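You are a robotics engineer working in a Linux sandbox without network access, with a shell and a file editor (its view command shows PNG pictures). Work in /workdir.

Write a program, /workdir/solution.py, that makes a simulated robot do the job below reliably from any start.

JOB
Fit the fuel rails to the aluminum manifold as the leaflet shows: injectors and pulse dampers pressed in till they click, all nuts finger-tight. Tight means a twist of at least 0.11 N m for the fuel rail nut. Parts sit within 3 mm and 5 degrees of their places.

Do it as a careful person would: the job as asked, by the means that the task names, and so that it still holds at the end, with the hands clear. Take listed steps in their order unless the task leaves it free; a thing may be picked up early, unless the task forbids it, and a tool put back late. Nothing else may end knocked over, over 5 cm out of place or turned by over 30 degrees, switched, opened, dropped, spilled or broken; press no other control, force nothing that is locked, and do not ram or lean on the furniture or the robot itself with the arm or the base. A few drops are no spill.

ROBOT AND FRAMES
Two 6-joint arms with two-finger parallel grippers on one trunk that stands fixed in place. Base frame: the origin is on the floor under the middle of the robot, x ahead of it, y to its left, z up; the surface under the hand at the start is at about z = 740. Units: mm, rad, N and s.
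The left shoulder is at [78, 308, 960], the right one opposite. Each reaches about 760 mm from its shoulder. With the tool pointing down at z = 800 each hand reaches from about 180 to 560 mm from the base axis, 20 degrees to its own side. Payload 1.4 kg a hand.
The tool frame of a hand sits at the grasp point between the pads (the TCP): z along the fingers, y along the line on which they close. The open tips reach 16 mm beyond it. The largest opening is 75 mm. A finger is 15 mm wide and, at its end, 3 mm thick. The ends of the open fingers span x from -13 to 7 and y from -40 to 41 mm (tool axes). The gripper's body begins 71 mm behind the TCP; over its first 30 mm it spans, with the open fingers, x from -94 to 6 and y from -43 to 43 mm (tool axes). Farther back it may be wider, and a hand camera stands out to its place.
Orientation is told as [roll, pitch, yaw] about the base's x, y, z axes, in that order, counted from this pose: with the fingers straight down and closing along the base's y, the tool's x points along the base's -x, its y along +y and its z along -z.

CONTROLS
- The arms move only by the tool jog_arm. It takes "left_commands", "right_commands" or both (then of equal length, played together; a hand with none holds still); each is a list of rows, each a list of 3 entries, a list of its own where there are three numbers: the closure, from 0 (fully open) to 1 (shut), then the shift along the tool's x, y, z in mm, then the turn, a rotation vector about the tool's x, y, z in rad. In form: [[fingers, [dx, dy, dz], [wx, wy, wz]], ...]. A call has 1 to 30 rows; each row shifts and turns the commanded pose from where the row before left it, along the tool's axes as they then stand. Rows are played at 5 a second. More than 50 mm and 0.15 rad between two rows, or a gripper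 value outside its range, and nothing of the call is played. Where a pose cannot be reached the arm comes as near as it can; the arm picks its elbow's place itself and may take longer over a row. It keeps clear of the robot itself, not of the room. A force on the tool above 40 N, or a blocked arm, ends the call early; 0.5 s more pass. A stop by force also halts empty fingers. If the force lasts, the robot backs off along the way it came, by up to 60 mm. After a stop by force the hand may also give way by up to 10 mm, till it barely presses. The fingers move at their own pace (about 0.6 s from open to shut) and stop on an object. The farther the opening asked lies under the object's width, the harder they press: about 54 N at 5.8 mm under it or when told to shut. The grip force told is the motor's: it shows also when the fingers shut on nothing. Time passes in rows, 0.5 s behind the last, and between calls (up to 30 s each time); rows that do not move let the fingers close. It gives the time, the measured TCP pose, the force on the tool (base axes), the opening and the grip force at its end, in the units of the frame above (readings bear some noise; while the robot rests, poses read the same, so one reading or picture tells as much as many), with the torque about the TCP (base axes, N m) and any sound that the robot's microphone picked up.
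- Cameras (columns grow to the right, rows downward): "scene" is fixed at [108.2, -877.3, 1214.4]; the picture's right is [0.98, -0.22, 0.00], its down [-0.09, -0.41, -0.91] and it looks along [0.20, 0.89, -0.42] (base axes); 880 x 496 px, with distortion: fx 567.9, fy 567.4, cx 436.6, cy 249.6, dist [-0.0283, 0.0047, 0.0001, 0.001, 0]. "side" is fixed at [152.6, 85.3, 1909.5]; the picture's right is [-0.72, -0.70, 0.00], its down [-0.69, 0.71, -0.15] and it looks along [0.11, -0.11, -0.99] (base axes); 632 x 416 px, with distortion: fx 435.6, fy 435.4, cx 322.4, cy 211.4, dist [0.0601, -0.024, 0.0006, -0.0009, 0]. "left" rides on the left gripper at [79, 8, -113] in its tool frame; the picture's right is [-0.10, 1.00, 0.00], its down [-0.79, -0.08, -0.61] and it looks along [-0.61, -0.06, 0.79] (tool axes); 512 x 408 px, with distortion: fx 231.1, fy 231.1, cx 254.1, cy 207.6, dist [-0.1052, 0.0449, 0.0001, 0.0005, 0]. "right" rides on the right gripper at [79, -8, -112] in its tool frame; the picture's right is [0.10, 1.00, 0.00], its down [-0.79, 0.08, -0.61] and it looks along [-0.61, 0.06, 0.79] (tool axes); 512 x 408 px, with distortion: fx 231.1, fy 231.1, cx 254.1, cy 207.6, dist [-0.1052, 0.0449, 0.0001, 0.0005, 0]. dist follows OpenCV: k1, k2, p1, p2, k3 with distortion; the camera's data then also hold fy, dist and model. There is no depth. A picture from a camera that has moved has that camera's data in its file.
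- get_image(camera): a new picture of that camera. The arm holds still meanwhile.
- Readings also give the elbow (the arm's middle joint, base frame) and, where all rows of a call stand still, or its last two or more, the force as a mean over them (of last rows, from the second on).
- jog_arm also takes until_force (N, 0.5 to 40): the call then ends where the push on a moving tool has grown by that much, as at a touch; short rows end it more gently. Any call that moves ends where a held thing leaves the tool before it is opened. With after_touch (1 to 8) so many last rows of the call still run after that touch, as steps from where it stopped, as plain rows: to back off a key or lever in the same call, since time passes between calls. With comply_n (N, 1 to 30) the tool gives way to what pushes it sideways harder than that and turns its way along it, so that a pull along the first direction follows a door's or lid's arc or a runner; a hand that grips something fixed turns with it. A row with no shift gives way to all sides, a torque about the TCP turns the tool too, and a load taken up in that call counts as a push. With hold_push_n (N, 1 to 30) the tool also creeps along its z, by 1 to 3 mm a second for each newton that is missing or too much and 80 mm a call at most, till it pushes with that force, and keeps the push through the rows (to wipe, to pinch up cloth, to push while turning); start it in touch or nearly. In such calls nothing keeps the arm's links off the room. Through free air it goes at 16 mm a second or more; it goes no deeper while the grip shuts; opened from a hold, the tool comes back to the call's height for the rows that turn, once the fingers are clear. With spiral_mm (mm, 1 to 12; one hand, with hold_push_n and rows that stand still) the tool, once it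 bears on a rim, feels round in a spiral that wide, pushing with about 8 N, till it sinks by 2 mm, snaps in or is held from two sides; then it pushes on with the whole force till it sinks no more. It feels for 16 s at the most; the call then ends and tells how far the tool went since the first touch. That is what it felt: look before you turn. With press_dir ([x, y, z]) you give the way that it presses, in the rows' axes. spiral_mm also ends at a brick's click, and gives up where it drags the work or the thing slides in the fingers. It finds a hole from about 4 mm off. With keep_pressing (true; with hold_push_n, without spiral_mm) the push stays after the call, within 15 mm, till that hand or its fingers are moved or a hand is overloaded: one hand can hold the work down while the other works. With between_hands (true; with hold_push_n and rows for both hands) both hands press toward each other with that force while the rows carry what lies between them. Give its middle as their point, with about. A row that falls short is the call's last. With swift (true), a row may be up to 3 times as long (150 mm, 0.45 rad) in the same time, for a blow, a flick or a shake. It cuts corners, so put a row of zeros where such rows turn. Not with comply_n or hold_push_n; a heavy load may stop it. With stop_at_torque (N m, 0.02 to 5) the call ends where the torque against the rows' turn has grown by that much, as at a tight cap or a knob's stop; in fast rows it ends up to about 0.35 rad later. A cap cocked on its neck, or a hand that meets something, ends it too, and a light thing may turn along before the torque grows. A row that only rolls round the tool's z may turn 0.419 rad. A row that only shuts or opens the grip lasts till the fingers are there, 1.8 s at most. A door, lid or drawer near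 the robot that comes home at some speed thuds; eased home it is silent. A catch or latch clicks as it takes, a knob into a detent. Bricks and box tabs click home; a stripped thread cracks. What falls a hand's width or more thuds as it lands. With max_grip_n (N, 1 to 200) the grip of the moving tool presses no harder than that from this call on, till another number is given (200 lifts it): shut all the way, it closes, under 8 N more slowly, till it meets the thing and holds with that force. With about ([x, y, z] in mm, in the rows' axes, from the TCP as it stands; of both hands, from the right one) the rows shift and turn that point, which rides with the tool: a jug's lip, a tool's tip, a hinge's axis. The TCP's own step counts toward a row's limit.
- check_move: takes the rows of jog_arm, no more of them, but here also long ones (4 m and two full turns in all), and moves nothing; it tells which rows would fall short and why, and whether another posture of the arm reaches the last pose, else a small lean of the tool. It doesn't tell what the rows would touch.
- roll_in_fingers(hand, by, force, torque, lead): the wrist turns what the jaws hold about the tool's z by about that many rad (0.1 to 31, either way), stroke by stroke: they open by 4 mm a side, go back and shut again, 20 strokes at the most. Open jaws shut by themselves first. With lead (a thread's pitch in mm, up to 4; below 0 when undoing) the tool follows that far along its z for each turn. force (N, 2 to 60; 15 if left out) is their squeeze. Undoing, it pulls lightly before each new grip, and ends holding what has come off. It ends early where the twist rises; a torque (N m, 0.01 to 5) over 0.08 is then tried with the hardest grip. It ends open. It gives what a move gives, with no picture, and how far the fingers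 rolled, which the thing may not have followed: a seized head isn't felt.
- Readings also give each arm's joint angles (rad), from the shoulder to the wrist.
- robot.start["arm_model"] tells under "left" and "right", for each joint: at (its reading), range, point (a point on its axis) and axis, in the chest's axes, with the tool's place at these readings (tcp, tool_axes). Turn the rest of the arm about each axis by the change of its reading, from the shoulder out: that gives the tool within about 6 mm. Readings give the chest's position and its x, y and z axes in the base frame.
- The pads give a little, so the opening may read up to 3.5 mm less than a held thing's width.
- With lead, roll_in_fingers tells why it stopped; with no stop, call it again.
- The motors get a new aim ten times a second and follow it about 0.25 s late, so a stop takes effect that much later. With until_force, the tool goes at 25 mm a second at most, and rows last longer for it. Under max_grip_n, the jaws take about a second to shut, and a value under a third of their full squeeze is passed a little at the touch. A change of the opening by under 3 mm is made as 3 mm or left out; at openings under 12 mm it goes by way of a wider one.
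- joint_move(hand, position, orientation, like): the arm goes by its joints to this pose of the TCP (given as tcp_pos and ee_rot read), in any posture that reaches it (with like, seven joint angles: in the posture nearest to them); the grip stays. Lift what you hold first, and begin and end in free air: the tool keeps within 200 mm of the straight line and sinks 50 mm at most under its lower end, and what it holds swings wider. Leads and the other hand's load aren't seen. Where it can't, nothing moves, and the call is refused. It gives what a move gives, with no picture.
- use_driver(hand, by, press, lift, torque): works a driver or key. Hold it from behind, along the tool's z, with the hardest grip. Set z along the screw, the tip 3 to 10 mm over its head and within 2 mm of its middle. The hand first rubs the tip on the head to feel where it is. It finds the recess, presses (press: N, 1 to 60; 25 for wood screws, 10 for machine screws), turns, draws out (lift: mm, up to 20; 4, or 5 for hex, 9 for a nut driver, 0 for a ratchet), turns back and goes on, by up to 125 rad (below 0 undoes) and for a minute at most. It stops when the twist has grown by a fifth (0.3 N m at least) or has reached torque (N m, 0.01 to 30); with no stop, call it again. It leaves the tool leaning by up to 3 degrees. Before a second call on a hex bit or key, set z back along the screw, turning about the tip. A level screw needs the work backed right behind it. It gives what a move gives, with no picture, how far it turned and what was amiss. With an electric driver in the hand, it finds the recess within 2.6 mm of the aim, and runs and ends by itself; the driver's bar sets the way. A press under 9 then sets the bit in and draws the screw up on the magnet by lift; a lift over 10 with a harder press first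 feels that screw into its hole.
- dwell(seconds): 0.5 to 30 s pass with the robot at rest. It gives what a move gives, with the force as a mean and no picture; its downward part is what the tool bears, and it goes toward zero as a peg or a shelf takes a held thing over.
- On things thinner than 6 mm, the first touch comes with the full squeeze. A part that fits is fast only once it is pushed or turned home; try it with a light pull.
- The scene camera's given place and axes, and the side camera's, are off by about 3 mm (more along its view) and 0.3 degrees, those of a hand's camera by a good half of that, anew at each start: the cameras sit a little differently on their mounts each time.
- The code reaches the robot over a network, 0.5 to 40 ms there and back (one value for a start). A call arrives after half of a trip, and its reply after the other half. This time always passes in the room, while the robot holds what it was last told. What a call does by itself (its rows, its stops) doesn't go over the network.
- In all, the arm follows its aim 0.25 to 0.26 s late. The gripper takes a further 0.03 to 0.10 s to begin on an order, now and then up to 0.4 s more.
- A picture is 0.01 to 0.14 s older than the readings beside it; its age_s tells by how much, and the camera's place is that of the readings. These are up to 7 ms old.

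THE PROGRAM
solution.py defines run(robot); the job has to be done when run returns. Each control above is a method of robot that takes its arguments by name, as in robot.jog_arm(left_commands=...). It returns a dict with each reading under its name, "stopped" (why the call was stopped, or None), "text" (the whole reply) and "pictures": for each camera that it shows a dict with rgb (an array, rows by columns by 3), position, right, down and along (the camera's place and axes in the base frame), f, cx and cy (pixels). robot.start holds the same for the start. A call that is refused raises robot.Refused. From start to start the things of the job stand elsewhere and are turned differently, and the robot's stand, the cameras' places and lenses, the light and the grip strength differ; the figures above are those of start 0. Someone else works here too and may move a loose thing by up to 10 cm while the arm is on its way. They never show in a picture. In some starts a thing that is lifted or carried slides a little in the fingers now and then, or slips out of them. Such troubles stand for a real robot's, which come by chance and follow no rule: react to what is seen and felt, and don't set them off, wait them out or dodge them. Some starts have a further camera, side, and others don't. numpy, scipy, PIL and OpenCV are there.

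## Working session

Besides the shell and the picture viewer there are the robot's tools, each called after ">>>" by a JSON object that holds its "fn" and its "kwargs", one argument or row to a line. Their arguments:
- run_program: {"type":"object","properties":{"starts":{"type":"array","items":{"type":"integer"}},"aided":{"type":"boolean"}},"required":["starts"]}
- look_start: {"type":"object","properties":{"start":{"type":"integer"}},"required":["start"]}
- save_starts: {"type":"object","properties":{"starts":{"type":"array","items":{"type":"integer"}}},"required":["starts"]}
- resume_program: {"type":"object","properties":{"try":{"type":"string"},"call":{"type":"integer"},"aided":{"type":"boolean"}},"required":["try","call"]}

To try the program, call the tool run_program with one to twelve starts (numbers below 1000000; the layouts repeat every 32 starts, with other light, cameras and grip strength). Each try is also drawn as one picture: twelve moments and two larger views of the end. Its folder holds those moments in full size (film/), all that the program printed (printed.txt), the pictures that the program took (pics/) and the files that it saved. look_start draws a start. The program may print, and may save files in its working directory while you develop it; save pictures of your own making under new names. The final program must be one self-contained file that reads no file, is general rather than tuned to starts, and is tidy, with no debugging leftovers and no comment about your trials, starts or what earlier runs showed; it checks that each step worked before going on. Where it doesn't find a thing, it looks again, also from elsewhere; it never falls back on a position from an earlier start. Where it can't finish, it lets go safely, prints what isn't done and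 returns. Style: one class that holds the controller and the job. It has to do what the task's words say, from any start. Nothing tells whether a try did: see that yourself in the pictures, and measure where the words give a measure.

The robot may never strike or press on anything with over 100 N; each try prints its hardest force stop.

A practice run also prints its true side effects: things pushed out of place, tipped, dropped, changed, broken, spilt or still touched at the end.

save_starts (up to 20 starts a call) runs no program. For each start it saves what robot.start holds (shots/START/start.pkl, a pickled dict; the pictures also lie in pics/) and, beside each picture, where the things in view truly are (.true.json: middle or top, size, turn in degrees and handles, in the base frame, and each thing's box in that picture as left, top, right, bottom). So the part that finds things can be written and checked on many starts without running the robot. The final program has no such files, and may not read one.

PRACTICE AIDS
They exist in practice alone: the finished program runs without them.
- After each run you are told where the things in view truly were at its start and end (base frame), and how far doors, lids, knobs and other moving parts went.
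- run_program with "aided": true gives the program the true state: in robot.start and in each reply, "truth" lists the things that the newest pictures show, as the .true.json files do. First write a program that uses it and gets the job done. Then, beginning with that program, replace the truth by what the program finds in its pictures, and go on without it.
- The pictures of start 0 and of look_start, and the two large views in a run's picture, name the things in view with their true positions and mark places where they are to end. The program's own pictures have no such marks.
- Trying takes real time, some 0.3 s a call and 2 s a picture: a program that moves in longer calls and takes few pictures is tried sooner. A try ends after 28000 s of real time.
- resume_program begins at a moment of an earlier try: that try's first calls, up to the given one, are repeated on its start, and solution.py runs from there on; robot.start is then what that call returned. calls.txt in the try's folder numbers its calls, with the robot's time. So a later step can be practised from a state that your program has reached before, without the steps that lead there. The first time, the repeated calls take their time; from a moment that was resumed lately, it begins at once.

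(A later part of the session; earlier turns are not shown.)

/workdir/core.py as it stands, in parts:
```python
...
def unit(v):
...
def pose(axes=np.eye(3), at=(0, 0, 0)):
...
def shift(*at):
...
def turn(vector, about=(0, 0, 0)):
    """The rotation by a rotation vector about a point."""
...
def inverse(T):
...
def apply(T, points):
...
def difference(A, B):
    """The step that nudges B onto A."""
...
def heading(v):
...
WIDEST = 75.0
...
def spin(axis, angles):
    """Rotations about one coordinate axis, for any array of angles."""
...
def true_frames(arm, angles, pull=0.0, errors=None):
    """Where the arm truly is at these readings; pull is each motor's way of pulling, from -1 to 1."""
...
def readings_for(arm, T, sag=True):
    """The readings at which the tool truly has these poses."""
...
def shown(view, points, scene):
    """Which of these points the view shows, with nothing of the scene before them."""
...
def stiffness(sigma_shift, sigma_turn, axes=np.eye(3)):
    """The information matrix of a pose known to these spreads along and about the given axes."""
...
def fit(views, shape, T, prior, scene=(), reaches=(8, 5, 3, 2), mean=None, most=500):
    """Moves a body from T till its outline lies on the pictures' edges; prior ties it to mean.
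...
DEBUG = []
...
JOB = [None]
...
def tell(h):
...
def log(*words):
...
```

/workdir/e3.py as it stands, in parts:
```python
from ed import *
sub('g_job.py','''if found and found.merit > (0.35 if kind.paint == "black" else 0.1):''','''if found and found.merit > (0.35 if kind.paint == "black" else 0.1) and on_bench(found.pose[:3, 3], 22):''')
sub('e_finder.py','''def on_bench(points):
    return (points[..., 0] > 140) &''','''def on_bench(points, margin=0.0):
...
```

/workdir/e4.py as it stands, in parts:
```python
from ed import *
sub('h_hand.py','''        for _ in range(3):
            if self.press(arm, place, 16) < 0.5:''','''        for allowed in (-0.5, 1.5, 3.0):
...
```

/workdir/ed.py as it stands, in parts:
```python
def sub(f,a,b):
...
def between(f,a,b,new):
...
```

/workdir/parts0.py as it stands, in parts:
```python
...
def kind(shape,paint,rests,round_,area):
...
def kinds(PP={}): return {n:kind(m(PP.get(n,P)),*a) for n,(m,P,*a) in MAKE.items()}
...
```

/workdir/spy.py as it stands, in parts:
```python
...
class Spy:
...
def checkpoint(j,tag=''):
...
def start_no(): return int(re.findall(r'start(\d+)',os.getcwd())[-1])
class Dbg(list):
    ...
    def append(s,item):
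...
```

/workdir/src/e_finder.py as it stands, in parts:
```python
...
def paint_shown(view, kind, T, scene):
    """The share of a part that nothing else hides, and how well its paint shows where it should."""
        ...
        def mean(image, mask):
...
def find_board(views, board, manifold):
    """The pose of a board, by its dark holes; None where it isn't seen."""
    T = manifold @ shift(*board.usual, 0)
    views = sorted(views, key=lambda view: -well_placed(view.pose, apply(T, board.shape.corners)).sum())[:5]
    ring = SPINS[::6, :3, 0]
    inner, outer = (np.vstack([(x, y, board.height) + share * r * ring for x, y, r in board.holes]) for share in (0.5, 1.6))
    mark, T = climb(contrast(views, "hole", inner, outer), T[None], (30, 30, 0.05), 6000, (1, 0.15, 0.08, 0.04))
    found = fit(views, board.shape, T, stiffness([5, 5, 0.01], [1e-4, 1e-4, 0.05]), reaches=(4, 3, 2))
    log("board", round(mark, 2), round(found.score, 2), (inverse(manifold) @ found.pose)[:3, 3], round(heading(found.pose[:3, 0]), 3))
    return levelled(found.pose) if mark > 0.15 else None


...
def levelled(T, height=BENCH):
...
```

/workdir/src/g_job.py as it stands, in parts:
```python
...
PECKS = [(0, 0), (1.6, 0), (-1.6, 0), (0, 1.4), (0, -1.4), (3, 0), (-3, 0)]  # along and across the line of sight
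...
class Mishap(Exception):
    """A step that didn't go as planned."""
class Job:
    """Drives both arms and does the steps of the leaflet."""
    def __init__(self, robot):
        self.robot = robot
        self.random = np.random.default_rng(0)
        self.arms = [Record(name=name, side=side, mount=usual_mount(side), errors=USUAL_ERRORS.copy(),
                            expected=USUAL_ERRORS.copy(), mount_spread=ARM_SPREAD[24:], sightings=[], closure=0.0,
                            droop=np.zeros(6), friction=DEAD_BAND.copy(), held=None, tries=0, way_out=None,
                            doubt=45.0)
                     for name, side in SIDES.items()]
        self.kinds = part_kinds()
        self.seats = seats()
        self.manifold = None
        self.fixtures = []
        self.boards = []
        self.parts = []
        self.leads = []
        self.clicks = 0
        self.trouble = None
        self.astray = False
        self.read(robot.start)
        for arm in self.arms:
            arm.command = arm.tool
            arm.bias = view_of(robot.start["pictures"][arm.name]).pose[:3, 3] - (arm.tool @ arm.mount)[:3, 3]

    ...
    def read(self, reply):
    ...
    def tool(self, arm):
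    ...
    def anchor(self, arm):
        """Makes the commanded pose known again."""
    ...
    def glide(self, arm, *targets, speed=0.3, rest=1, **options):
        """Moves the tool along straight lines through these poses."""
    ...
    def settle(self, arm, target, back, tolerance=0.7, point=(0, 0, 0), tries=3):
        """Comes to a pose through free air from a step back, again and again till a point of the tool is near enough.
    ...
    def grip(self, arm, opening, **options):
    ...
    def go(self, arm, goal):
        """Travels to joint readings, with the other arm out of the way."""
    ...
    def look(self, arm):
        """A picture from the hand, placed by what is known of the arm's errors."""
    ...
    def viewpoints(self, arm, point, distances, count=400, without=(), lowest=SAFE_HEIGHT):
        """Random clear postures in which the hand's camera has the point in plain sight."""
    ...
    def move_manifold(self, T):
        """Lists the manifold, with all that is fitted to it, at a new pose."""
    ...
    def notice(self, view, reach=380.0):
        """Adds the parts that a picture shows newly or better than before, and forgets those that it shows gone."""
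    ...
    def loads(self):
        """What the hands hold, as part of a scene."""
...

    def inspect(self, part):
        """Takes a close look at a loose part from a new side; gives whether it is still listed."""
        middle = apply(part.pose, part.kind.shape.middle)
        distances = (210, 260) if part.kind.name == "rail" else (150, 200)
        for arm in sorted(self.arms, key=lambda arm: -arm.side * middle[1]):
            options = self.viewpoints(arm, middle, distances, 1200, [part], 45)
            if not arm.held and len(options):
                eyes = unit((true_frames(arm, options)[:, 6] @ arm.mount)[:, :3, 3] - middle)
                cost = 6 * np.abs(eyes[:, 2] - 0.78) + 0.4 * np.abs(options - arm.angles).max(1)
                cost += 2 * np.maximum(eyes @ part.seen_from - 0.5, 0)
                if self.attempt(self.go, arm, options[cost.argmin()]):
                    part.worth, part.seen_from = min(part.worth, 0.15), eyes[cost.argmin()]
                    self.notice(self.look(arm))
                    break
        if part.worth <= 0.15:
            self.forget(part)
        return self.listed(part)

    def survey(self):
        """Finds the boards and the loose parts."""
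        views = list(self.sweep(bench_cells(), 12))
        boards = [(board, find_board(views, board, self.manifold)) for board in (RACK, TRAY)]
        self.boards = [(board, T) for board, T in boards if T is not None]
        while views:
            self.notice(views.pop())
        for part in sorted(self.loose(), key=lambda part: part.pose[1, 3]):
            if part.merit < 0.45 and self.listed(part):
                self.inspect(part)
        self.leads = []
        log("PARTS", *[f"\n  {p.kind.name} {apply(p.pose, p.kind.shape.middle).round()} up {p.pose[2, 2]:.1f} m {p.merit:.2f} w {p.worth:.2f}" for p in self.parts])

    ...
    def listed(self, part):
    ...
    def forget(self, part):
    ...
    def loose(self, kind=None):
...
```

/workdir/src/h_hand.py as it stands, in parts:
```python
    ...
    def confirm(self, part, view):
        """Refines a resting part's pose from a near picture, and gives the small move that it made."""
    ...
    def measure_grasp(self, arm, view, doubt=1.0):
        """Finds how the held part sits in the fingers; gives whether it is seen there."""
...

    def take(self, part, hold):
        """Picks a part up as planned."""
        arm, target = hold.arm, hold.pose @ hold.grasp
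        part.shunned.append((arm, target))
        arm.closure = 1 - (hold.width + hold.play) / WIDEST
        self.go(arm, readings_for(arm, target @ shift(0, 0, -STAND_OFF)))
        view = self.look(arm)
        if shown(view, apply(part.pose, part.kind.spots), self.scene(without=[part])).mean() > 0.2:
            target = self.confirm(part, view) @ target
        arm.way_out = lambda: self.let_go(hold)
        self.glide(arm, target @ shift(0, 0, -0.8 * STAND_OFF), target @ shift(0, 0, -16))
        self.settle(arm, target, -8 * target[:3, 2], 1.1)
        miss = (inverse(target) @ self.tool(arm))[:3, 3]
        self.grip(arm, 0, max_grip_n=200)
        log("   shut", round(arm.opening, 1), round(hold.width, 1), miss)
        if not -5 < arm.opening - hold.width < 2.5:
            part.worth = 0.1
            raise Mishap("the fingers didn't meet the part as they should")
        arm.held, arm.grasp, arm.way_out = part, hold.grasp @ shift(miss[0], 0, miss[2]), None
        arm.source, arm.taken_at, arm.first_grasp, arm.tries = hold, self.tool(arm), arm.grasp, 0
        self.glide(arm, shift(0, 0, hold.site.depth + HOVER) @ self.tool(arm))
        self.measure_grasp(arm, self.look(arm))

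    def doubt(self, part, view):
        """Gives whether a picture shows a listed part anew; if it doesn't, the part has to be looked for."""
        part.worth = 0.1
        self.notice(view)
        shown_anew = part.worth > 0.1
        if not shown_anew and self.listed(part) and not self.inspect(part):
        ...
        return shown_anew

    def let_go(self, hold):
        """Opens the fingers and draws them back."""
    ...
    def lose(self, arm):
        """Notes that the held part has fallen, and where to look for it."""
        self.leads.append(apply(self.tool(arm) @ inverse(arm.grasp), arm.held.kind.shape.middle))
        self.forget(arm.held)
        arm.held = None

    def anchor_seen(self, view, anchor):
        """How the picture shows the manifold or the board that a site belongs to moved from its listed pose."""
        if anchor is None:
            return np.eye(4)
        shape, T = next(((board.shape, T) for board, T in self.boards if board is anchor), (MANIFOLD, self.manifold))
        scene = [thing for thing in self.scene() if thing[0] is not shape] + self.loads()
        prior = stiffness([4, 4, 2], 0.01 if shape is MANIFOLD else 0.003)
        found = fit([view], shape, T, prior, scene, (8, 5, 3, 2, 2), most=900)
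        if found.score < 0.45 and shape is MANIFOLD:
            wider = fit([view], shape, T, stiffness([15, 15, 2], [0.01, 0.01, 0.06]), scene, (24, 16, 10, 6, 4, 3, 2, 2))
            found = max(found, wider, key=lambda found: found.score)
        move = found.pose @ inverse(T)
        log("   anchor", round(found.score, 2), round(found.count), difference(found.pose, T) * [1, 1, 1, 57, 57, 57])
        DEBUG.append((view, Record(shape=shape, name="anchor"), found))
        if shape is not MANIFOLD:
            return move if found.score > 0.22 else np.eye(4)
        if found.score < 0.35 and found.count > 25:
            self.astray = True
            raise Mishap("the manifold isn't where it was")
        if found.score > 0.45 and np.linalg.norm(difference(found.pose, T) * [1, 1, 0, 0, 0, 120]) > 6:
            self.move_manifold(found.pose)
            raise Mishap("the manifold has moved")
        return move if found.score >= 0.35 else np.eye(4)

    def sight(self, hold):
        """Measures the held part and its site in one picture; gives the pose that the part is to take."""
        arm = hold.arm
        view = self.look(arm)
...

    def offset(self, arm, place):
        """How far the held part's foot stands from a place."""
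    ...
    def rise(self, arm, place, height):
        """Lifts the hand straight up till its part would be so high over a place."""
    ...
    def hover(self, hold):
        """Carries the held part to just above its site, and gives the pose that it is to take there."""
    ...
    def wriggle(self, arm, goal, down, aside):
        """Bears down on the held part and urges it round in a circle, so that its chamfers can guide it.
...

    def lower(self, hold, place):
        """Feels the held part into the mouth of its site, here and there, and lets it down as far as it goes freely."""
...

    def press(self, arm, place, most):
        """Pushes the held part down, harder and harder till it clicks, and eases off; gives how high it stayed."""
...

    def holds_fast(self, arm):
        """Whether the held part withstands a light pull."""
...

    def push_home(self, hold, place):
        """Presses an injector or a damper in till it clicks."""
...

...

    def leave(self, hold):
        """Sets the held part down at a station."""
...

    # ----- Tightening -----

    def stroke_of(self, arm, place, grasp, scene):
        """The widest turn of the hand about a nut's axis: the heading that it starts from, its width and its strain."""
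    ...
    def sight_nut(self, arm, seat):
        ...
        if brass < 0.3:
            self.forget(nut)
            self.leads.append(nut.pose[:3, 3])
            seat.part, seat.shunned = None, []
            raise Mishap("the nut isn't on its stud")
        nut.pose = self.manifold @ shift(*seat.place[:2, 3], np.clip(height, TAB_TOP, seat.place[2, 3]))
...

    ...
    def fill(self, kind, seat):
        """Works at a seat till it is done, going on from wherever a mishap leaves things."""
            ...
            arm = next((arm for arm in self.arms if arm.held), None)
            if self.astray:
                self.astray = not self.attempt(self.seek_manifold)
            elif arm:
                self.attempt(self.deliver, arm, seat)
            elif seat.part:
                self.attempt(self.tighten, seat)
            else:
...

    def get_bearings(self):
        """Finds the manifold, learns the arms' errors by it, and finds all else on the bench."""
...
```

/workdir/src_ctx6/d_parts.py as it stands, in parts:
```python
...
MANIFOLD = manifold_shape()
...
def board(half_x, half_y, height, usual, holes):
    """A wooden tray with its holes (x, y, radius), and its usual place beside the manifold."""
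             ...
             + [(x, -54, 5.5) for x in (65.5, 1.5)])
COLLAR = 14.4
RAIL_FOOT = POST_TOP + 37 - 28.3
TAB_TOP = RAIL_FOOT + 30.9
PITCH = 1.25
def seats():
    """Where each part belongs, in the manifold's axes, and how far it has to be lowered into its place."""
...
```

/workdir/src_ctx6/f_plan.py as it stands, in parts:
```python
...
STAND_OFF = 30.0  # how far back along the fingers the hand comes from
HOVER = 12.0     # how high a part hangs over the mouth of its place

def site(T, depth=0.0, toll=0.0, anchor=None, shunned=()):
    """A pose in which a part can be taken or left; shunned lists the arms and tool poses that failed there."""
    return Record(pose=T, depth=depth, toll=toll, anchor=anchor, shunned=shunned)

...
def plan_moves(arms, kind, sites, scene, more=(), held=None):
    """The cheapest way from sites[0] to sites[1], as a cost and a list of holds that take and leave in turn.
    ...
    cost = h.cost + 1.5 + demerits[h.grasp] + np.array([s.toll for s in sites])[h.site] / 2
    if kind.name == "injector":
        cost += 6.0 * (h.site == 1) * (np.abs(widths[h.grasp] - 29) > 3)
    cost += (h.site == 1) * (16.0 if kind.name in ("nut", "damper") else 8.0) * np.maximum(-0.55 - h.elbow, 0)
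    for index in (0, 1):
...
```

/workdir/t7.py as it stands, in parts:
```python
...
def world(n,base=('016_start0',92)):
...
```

```bash
cd /workdir
cat > e5.py <<'E'
from ed import *
# planner: preferred width per site
sub('f_plan.py','''def site(T, depth=0.0, toll=0.0, anchor=None, shunned=()):
    """A pose in which a part can be taken or left; shunned lists the arms and tool poses that failed there."""
    return Record(pose=T, depth=depth, toll=toll, anchor=anchor, shunned=shunned)''','''def site(T, depth=0.0, toll=0.0, anchor=None, shunned=(), width=None):
    """A pose in which a part can be taken or left, with the width across which it is best held there.

    Shunned lists the arms and tool poses that failed there.
    """
    return Record(pose=T, depth=depth, toll=toll, anchor=anchor, shunned=shunned, width=width)''')
sub('f_plan.py','''    if kind.name == "injector":
        cost += 6.0 * (h.site == 1) * (np.abs(widths[h.grasp] - 29) > 3)
''','''    if sites[1].width:
        cost += 4.0 * (h.site == 1) * (np.abs(widths[h.grasp] - sites[1].width) > 0.4)
''')
sub('d_parts.py','''COLLAR = 14.4
''','''COLLAR = 14.4
ACROSS_PLUG = 28.9
''')
# looking
between('g_job.py','''    def inspect(''','''    def survey(''','''    def look_at(self, part, point, distances, demerit, arms):
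        """A near picture of a part by the first of these arms that can take it, from the way with the least demerit."""
        for arm in arms:
            options = self.viewpoints(arm, point, distances, 1200, [part], 45)
            if not arm.held and len(options):
                ways = unit((true_frames(arm, options)[:, 6] @ arm.mount)[:, :3, 3] - point)
                if self.attempt(self.go, arm, options[np.argmin(demerit(ways) + 0.4 * np.abs(options - arm.angles).max(1))]):
                    return self.look(arm)
        return None

    def inspect(self, part):
        """Takes a close look at a loose part from a new side; gives whether it is still listed."""
        middle = apply(part.pose, part.kind.shape.middle)
        view = self.look_at(part, middle, (210, 260) if part.kind.name == "rail" else (150, 200),
                            lambda ways: 6 * np.abs(ways[:, 2] - 0.78) + 2 * np.maximum(ways @ part.seen_from - 0.5, 0),
                            sorted(self.arms, key=lambda arm: -arm.side * middle[1]))
        if view:
            part.worth, part.seen_from = min(part.worth, 0.15), unit(view.pose[:3, 3] - middle)
            self.notice(view)
        if part.worth <= 0.15:
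            self.forget(part)
        return self.listed(part)

''')
sub('g_job.py','self.astray = False','self.remedy = None')
sub('h_hand.py','''            if self.astray:
                self.astray = not self.attempt(self.seek_manifold)
''','''            if self.remedy:
                self.remedy = None if self.attempt(self.remedy) else self.remedy
''')
sub('h_hand.py','''                self.attempt(self.tighten, seat)''','''                self.attempt(self.tighten if kind.name == "nut" else self.press_injector, seat)''')
sub('e_finder.py','T[None], (30, 30, 0.05), 6000,','T[None], (35, 35, 0.06), 9000,')
between('h_hand.py','''    def anchor_seen(''','''    def sight(''','''    def anchor_seen(self, view, anchor):
        """How the picture shows the manifold or the board that a site belongs to moved from its listed pose."""
        if anchor is None:
            return np.eye(4)
        shape, T = next(((board.shape, T) for board, T in self.boards if board is anchor), (MANIFOLD, self.manifold))
        scene = [thing for thing in self.scene() if thing[0] is not shape] + self.loads()
        tilt = 0.01 if shape is MANIFOLD else 0.003
        found = fit([view], shape, T, stiffness([4, 4, 2], [tilt, tilt, 0.01]), scene, (8, 5, 3, 2, 2), most=900)
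        if found.score < 0.45:
            wider = fit([view], shape, T, stiffness([15, 15, 2], [tilt, tilt, 0.06]), scene, (24, 16, 10, 6, 4, 3, 2, 2))
            found = max(found, wider, key=lambda found: found.score)
        log("   anchor", round(found.score, 2), round(found.count), difference(found.pose, T) * [1, 1, 1, 57, 57, 57])
        DEBUG.append((view, Record(shape=shape, name="anchor"), found))
        if found.score < (0.35 if shape is MANIFOLD else 0.2):
            if found.count < 25:
                return np.eye(4)
            self.remedy = self.seek_manifold if shape is MANIFOLD else self.survey
            raise Mishap("the place for the part isn't where it was")
        if found.score > 0.45 and np.linalg.norm(difference(found.pose, T) * [1, 1, 0, 0, 0, 120]) > 6:
            if shape is MANIFOLD:
                self.move_manifold(found.pose)
            self.boards = [(board, levelled(found.pose) if board is anchor else U) for board, U in self.boards]
            raise Mishap("the place for the part has moved")
        return found.pose @ inverse(T)

''')
between('h_hand.py','''    def take(''','''    def doubt(''','''    def face(self, hold):
        """Brings the open hand before a part that it is to take, and gives the picture from there."""
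        hold.arm.closure = 1 - (hold.width + hold.play) / WIDEST
        self.go(hold.arm, readings_for(hold.arm, hold.pose @ hold.grasp @ shift(0, 0, -STAND_OFF)))
        return self.look(hold.arm)

    def close_on(self, part, hold, target):
        """Comes in to the target and shuts the fingers on the part."""
        arm = hold.arm
        arm.way_out = lambda: self.let_go(hold)
        self.glide(arm, target @ shift(0, 0, -0.8 * STAND_OFF), target @ shift(0, 0, -16))
        self.settle(arm, target, -8 * target[:3, 2], 1.1)
        miss = (inverse(target) @ self.tool(arm))[:3, 3]
        self.grip(arm, 0, max_grip_n=200)
        log("   shut", round(arm.opening, 1), round(hold.width, 1), miss)
        if not -5 < arm.opening - hold.width < 2.5:
            part.worth = 0.1
            raise Mishap("the fingers didn't meet the part as they should")
        arm.held, arm.grasp = part, hold.grasp @ shift(miss[0], 0, miss[2])

    def take(self, part, hold):
        """Picks a part up as planned."""
        arm, target = hold.arm, hold.pose @ hold.grasp
        part.shunned.append((arm, target))
        view = self.face(hold)
        if shown(view, apply(part.pose, part.kind.spots), self.scene(without=[part])).mean() > 0.2:
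            target = self.confirm(part, view) @ target
        self.close_on(part, hold, target)
        arm.source, arm.taken_at, arm.first_grasp, arm.tries, arm.way_out = hold, self.tool(arm), arm.grasp, 0, None
        self.glide(arm, shift(0, 0, hold.site.depth + HOVER) @ self.tool(arm))
        self.measure_grasp(arm, self.look(arm))

''')
between('h_hand.py','''    def lower(''','''    def press(''','''    def enter_mouth(self, arm, place, aim, depth):
        """Tries to let the held part down into the mouth of its site; gives whether it went in."""
        inside = depth - (6.5 if arm.held.kind.name == "rail" else 5)
        self.glide(arm, shift(0, 0, inside - 3) @ aim, speed=0.1)
        log("   feel", self.offset(arm, place) - depth * Z, arm.force)
        if inside - 0.5 < self.offset(arm, place)[2] < depth - 1.5:
            self.glide(arm, shift(0, 0, inside - 6.5) @ aim, speed=0.1)
            log("      deeper", self.offset(arm, place) - depth * Z, arm.force)
        for aside in (2.5, 4.0) if arm.held.kind.name != "injector" else ():
            if self.offset(arm, place)[2] > inside - 0.5 and np.hypot(*self.offset(arm, place)[:2]) < 4:
                self.wriggle(arm, shift(0, 0, depth - 3) @ aim, 5, aside)
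                log("      wriggle", self.offset(arm, place) - depth * Z, arm.force)
        off = self.offset(arm, place)
        return off[2] < inside and np.hypot(*off[:2]) < 6

    def pecks(self, arm, place):
        """Shifts from a place at which to try one after another."""
        ahead = unit((place[:3, 3] - (place @ arm.grasp @ arm.mount)[:3, 3]) * [1, 1, 0])
        return [shift(along * ahead + across * np.cross(Z, ahead)) for along, across in PECKS]

    def lower(self, hold, place, bottom=-1.5):
        """Feels the held part into the mouth of its site, here and there, and lets it down as far as it goes freely."""
        arm, depth = hold.arm, hold.site.depth
        for peck in self.pecks(arm, place) if depth else ():
            aim = peck @ place @ arm.grasp
            aim = self.settle(arm, shift(0, 0, depth + 3) @ aim, 6 * Z, 0.7, inverse(arm.grasp)[:3, 3]) @ aim
            if self.enter_mouth(arm, place, aim, depth):
                break
            self.rise(arm, place, depth + 7)
        else:
            if depth:
                raise Mishap("the part doesn't go in")
        here = self.tool(arm) if depth else place @ arm.grasp
        for height in (24, 11, bottom) if depth > 30 else (bottom,):
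            self.glide(arm, shift(0, 0, height + (place @ arm.grasp - here)[2, 3]) @ here, speed=0.15)
            if self.offset(arm, place)[2] > height + 4:
                break
        log("   down", difference(self.tool(arm) @ inverse(arm.grasp), place) * [1, 1, 1, 57, 57, 57], arm.force)

''')
between('h_hand.py','''    def push_home(''','''    def leave(''','''    def click_in(self, arm, place):
        """Presses the held injector or damper in till it clicks."""
        clicks = self.clicks
        try:
            self.press(arm, place, 32)
        except Mishap:
            if not arm.held:
                raise
        if self.clicks == clicks and not (self.offset(arm, place)[2] < 3 and self.holds_fast(arm)):
            raise Mishap("the part doesn't click")

    def stand_injector(self, hold):
        """Stands an injector loosely in its bore; gives whether it has clicked in already."""
        clicks = self.clicks
        self.lower(hold, self.hover(hold), 2.0)
        return self.clicks > clicks

    def slip_spacer_on(self, hold):
        """Guides a spacer down its stud; where it binds in the grip, it slides the rest of the way once let go."""
        place = self.hover(hold)
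        self.lower(hold, place)
        if self.offset(hold.arm, place)[2] > hold.site.depth - 12:
            raise Mishap("the spacer doesn't go down")
        return True

    def seat_rail(self, hold):
        """Lets a rail down its studs and presses its cups onto the injectors."""
        arm, place = hold.arm, self.hover(hold)
        self.lower(hold, place)
        for allowed in (-0.5, 1.5, 3.0):
            if self.press(arm, place, 16) < allowed:
                return True
            self.wriggle(arm, self.tool(arm), 9, 4)
            log("      wriggle", self.offset(arm, place), arm.force)
        raise Mishap("the rail doesn't sit on the injectors")

    def start_nut(self, hold):
        """Sets a nut on the tip of its stud and turns it till the thread has caught it."""
        arm, place = hold.arm, self.manifold @ hold.site.anchor.place
        start, width, _ = self.stroke_of(arm, place, arm.grasp, self.scene())
        if width < 0.5:
            raise Mishap("the nut can't be turned in this grasp")
        hold.pose = place @ spin(2, start)
        place = self.hover(hold)
        for peck in self.pecks(arm, place):
            aim = peck @ place @ arm.grasp
            aim = self.settle(arm, shift(0, 0, 4) @ aim, 6 * Z, 0.7, inverse(arm.grasp)[:3, 3]) @ aim
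            self.glide(arm, shift(0, 0, -3) @ aim, speed=0.1)
            self.glide(arm, *[place @ spin(2, -yaw) @ arm.grasp for yaw in np.linspace(0, width, 8)[1:]], speed=0.6, push=4.0)
            if self.holds_fast(arm):
                return False
            self.rise(arm, place, 9)
            self.glide(arm, *[shift(0, 0, 9) @ place @ spin(2, -yaw) @ arm.grasp for yaw in np.linspace(width, 0, 8)], speed=1.0)
        raise Mishap("the nut doesn't catch on its stud")

    def press_damper(self, hold):
        """Feels a damper into its port and presses it in."""
        place, clicks = self.hover(hold), self.clicks
        self.lower(hold, place)
        if self.clicks == clicks:
            self.click_in(hold.arm, place)
        return True

    def install(self, hold):
        """Puts the held part into its seat; each way of doing so gives whether the seat is then done."""
        arm, part, seat = hold.arm, hold.arm.held, hold.site.anchor
        seat.shunned.append((arm, hold.pose @ arm.grasp))
        seat.done = {"injector": self.stand_injector, "spacer": self.slip_spacer_on, "rail": self.seat_rail,
                     "nut": self.start_nut, "damper": self.press_damper}[part.kind.name](hold)
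        part.pose, part.seat, seat.part, seat.shunned, arm.held = self.manifold @ seat.place, seat, part, [], None
        self.let_go(hold)

''')
sub('h_hand.py','''    # ----- Tightening -----
''','''    def vacate(self, seat):
        """Notes that a part has left its seat, and where to look for it."""
        self.forget(seat.part)
        self.leads.append(seat.part.pose[:3, 3])
        seat.part, seat.shunned = None, []

    # ----- Aligning and pressing the injectors -----

    def sight_injector(self, seat):
        """Looks down on an injector that stands in its bore, and gives by how much its connector is turned."""
        part, place = seat.part, self.manifold @ seat.place
        view = self.look_at(part, apply(place, (6, 0, 45)), (140, 190),
                            lambda ways: 5 * np.abs(ways @ self.manifold[:3, 0]) + 2 * (1 - ways[:, 2]),
                            sorted(self.arms, key=lambda arm: np.linalg.norm(arm.tool[:3, 3] - place[:3, 3])))
        if not view:
            raise Mishap("the injector can't be seen from above")
        place, scene = self.anchor_seen(view, seat) @ place, self.scene(without=[part])
        found = max((fit([view], part.kind.shape, place @ shift(0, 0, 2) @ spin(2, yaw), stiffness([0.8, 0.8, 1.5], [0.04, 0.04, 0.3]),
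                         scene, (6, 4, 3, 2, 2), most=400) for yaw in np.linspace(-0.6, 0.6, 7)), key=lambda found: found.score)
        error = heading((inverse(place) @ found.pose)[:3, 0])
        log("   injector", round(found.score, 2), difference(found.pose, place) * [1, 1, 1, 57, 57, 57], unit(view.pose[:3, 3] - place[:3, 3] - 45 * Z))
        DEBUG.append((view, part.kind, found))
        if found.score * paint_shown(view, part.kind, found.pose, scene)[1] < 0.15:
            self.vacate(seat)
            raise Mishap("the injector isn't in its bore")
        return error

    def press_injector(self, seat):
        """Takes a standing injector anew, turns its connector the right way and presses it in."""
        error, part, place = self.sight_injector(seat), seat.part, self.manifold @ seat.place
        part.pose = place @ shift(0, 0, 2) @ spin(2, error)
        sites = [site(part.pose), site(place, anchor=seat, shunned=seat.shunned, width=ACROSS_PLUG)]
        holds = plan_moves(self.arms, part.kind, sites, self.scene(without=[part]))[1]
        if not holds:
            part.seat, seat.part = None, None
            raise Mishap("the injector can't be pressed as it stands")
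        hold, arm = holds[0], holds[0].arm
        log("PRESS", tell(hold))
        seat.shunned.append((arm, place @ hold.grasp))
        move = self.anchor_seen(self.face(hold), seat)
        self.close_on(part, hold, move @ hold.pose @ hold.grasp)
        for _ in range(3):
            here = self.tool(arm)
            error = heading((inverse(move @ place) @ here @ inverse(arm.grasp))[:3, 0])
            log("   yaw", np.degrees(error).round(1))
            if abs(error) > 0.012:
                self.glide(arm, *[turn(-share * error * Z, apply(here @ inverse(arm.grasp), 0 * Z)) @ here for share in (0.5, 1)])
        self.click_in(arm, move @ place)
        part.pose, seat.done, arm.held = place, True, None
        self.let_go(hold)

    # ----- Tightening -----
''')
sub('h_hand.py','''            self.forget(nut)
            self.leads.append(nut.pose[:3, 3])
            seat.part, seat.shunned = None, []
''','''            self.vacate(seat)
''')
sub('h_hand.py','''        self.leads.append(apply(self.tool(arm) @ inverse(arm.grasp), arm.held.kind.shape.middle))
        self.forget(arm.held)
        arm.held = None''','''        part, arm.held = arm.held, None
        if part.seat is None:
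            self.leads.append(apply(self.tool(arm) @ inverse(arm.grasp), part.kind.shape.middle))
            self.forget(part)''')
E
PYTHONPATH=/workdir python3 e5.py
cat > exp.py <<'E'
from spy import *
LIMIT=1500
class J(Job):
    def attempt(s,*a):
        r=Job.attempt(s,*a);s.bad=getattr(s,'bad',0)+(not r)
        if s.bad>7: raise KeyboardInterrupt
        return r
    def start_nut(self,hold):
        arm, place = hold.arm, self.manifold @ hold.site.anchor.place
        start, full, _ = self.stroke_of(arm, place, arm.grasp, self.scene())
        log('RANGE',np.degrees([start,full]))
        if full < 0.5: raise Mishap("the nut can't be turned in this grasp")
        hold.pose = place @ spin(2, start)
        place = self.hover(hold)
        log('EYE',unit((place@arm.grasp@arm.mount-place)[:3,3]))
        P=self.pecks(arm,place);A=np.array([unit(P[1][:3,3]),unit(P[3][:3,3]),Z])
        for k in range(12):
            width=min(full,[2.1,1.05,0.5][k%3])
            aim = P[[0,0,0,1,2,3,4,0,0,0,0,0][k]] @ place @ arm.grasp
            aim = self.settle(arm, shift(0, 0, 4) @ aim, 6 * Z, 0.7, inverse(arm.grasp)[:3, 3]) @ aim
            a=A@self.offset(arm,place)
            self.glide(arm, shift(0, 0, -3) @ aim, speed=0.1)
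            b=A@self.offset(arm,place)
            self.glide(arm, *[place @ spin(2, -yaw) @ arm.grasp for yaw in np.linspace(0, width, 8)[1:]], speed=0.6, push=4.0)
            c=A@self.offset(arm,place)
            ok=self.holds_fast(arm)
            log('TRY',k,round(np.degrees(width)),a,b,c,ok)
            if ok:
                if k>=8: return False
                self.glide(arm, *[shift(0,0,.3)@place @ spin(2, -yaw) @ arm.grasp for yaw in np.linspace(width,-.1, 8)[1:]], speed=0.6, push=-1.0)
                if self.holds_fast(arm): log('STILL FAST');return False
                self.rise(arm, place, 9)
            else:
                self.rise(arm, place, 9)
                self.glide(arm, *[shift(0, 0, 9) @ place @ spin(2, -yaw) @ arm.grasp for yaw in np.linspace(width, 0, 8)], speed=1.0)
        raise Mishap("the nut doesn't catch on its stud")
    def tighten(s,seat): seat.done=True
    def assemble(s):
        s.get_bearings();checkpoint(s,'bearings');n=start_no()
        for i in (n%3,3+(n+1)%3): s.fill(s.kinds['injector'],s.seats['injector'][i])
        for i in (n%2,2+(n+1)%2): s.fill(s.kinds['nut'],s.seats['nut'][i])
def run(robot):
    j=J(Spy(robot));core.JOB[0]=j;core.DEBUG=Dbg()
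    try: j.run()
    except Exception: traceback.print_exc()
    log('END',round(time.time()-core.T0),'s real',round(time.process_time()),'s cpu')
E
python3 -c "import spy"; python3 - <<'E'
import sys;sys.argv=['x']
exec(open('/workdir/t7.py').read().split("if __name__")[0])
j=world(0);core.log=lambda *a:0
for seat in j.seats['injector']:
    part=j.loose(j.kinds['injector'])[0];place=j.manifold@seat.place;part.pose=place@shift(0,0,2)@spin(2,0.1);part.seat=seat;t=time.time()
    c,H=plan_moves(j.arms,part.kind,[site(part.pose),site(place,anchor=seat,shunned=[],width=ACROSS_PLUG)],j.scene(without=[part]));print(round(c,1),[tell(h) for h in H],round(time.time()-t,1))
E
```

```text
3.7 ['r@[466 -40] t0 l24 w28.9', 'r@seat[466 -40] t0 l24 w28.9'] 0.1
3.8 ['l@[466  50] t0 l33 w28.9', 'l@seat[466  50] t0 l33 w28.9'] 0.1
3.8 ['l@[466 140] t0 l33 w28.9', 'l@seat[466 140] t0 l33 w28.9'] 0.1
3.7 ['r@[334 -40] t0 l24 w28.9', 'r@seat[334 -40] t0 l24 w28.9'] 0.1
3.8 ['l@[334  50] t0 l0 w28.9', 'l@seat[334  50] t0 l0 w28.9'] 0.1
3.8 ['l@[334 140] t0 l0 w28.9', 'l@seat[334 140] t0 l0 w28.9'] 0.1
```

```bash
cd /workdir && cat solution.py && cat exp.py && wc -l src/*.py
```

```text
import sys,os,threading,time,re
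os.environ['OMP_NUM_THREADS']='1';os.environ['OPENBLAS_NUM_THREADS']='1'
sys.path.insert(0,'/workdir')
def run(robot):
    sys.stdout=sys.stderr=open('out.txt','w')
    src=open('/workdir/exp.py').read();limit=int((re.findall(r'LIMIT=(\d+)',src) or [900])[0])
    t=threading.Timer(limit+120,lambda:os._exit(3));t.daemon=True;t.start()
    g={};exec(src,g);sys.modules['spy'].END[0]=time.time()+limit
    try: g['run'](robot)
    except KeyboardInterrupt: print('WATCHDOG')
    finally: t.cancel();sys.stdout.flush()
from spy import *
LIMIT=1500
class J(Job):
    def attempt(s,*a):
        r=Job.attempt(s,*a);s.bad=getattr(s,'bad',0)+(not r)
        if s.bad>7: raise KeyboardInterrupt
        return r
    def start_nut(self,hold):
        arm, place = hold.arm, self.manifold @ hold.site.anchor.place
        start, full, _ = self.stroke_of(arm, place, arm.grasp, self.scene())
        log('RANGE',np.degrees([start,full]))
        if full < 0.5: raise Mishap("the nut can't be turned in this grasp")
        hold.pose = place @ spin(2, start)
        place = self.hover(hold)
        log('EYE',unit((place@arm.grasp@arm.mount-place)[:3,3]))
        P=self.pecks(arm,place);A=np.array([unit(P[1][:3,3]),unit(P[3][:3,3]),Z])
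        for k in range(12):
            width=min(full,[2.1,1.05,0.5][k%3])
            aim = P[[0,0,0,1,2,3,4,0,0,0,0,0][k]] @ place @ arm.grasp
            aim = self.settle(arm, shift(0, 0, 4) @ aim, 6 * Z, 0.7, inverse(arm.grasp)[:3, 3]) @ aim
            a=A@self.offset(arm,place)
            self.glide(arm, shift(0, 0, -3) @ aim, speed=0.1)
            b=A@self.offset(arm,place)
            self.glide(arm, *[place @ spin(2, -yaw) @ arm.grasp for yaw in np.linspace(0, width, 8)[1:]], speed=0.6, push=4.0)
            c=A@self.offset(arm,place)
            ok=self.holds_fast(arm)
            log('TRY',k,round(np.degrees(width)),a,b,c,ok)
            if ok:
                if k>=8: return False
                self.glide(arm, *[shift(0,0,.3)@place @ spin(2, -yaw) @ arm.grasp for yaw in np.linspace(width,-.1, 8)[1:]], speed=0.6, push=-1.0)
                if self.holds_fast(arm): log('STILL FAST');return False
                self.rise(arm, place, 9)
            else:
                self.rise(arm, place, 9)
                self.glide(arm, *[shift(0, 0, 9) @ place @ spin(2, -yaw) @ arm.grasp for yaw in np.linspace(width, 0, 8)], speed=1.0)
        raise Mishap("the nut doesn't catch on its stud")
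    def tighten(s,seat): seat.done=True
    def assemble(s):
        s.get_bearings();checkpoint(s,'bearings');n=start_no()
        for i in (n%3,3+(n+1)%3): s.fill(s.kinds['injector'],s.seats['injector'][i])
        for i in (n%2,2+(n+1)%2): s.fill(s.kinds['nut'],s.seats['nut'][i])
def run(robot):
    j=J(Spy(robot));core.JOB[0]=j;core.DEBUG=Dbg()
    try: j.run()
    except Exception: traceback.print_exc()
    log('END',round(time.time()-core.T0),'s real',round(time.process_time()),'s cpu')
   197 src/a_geometry.py
   199 src/b_arm.py
   173 src/c_vision.py
   202 src/d_parts.py
   251 src/e_finder.py
   165 src/f_plan.py
   586 src/g_job.py
   601 src/h_hand.py
    27 src/z_dev.py
  2401 total
```

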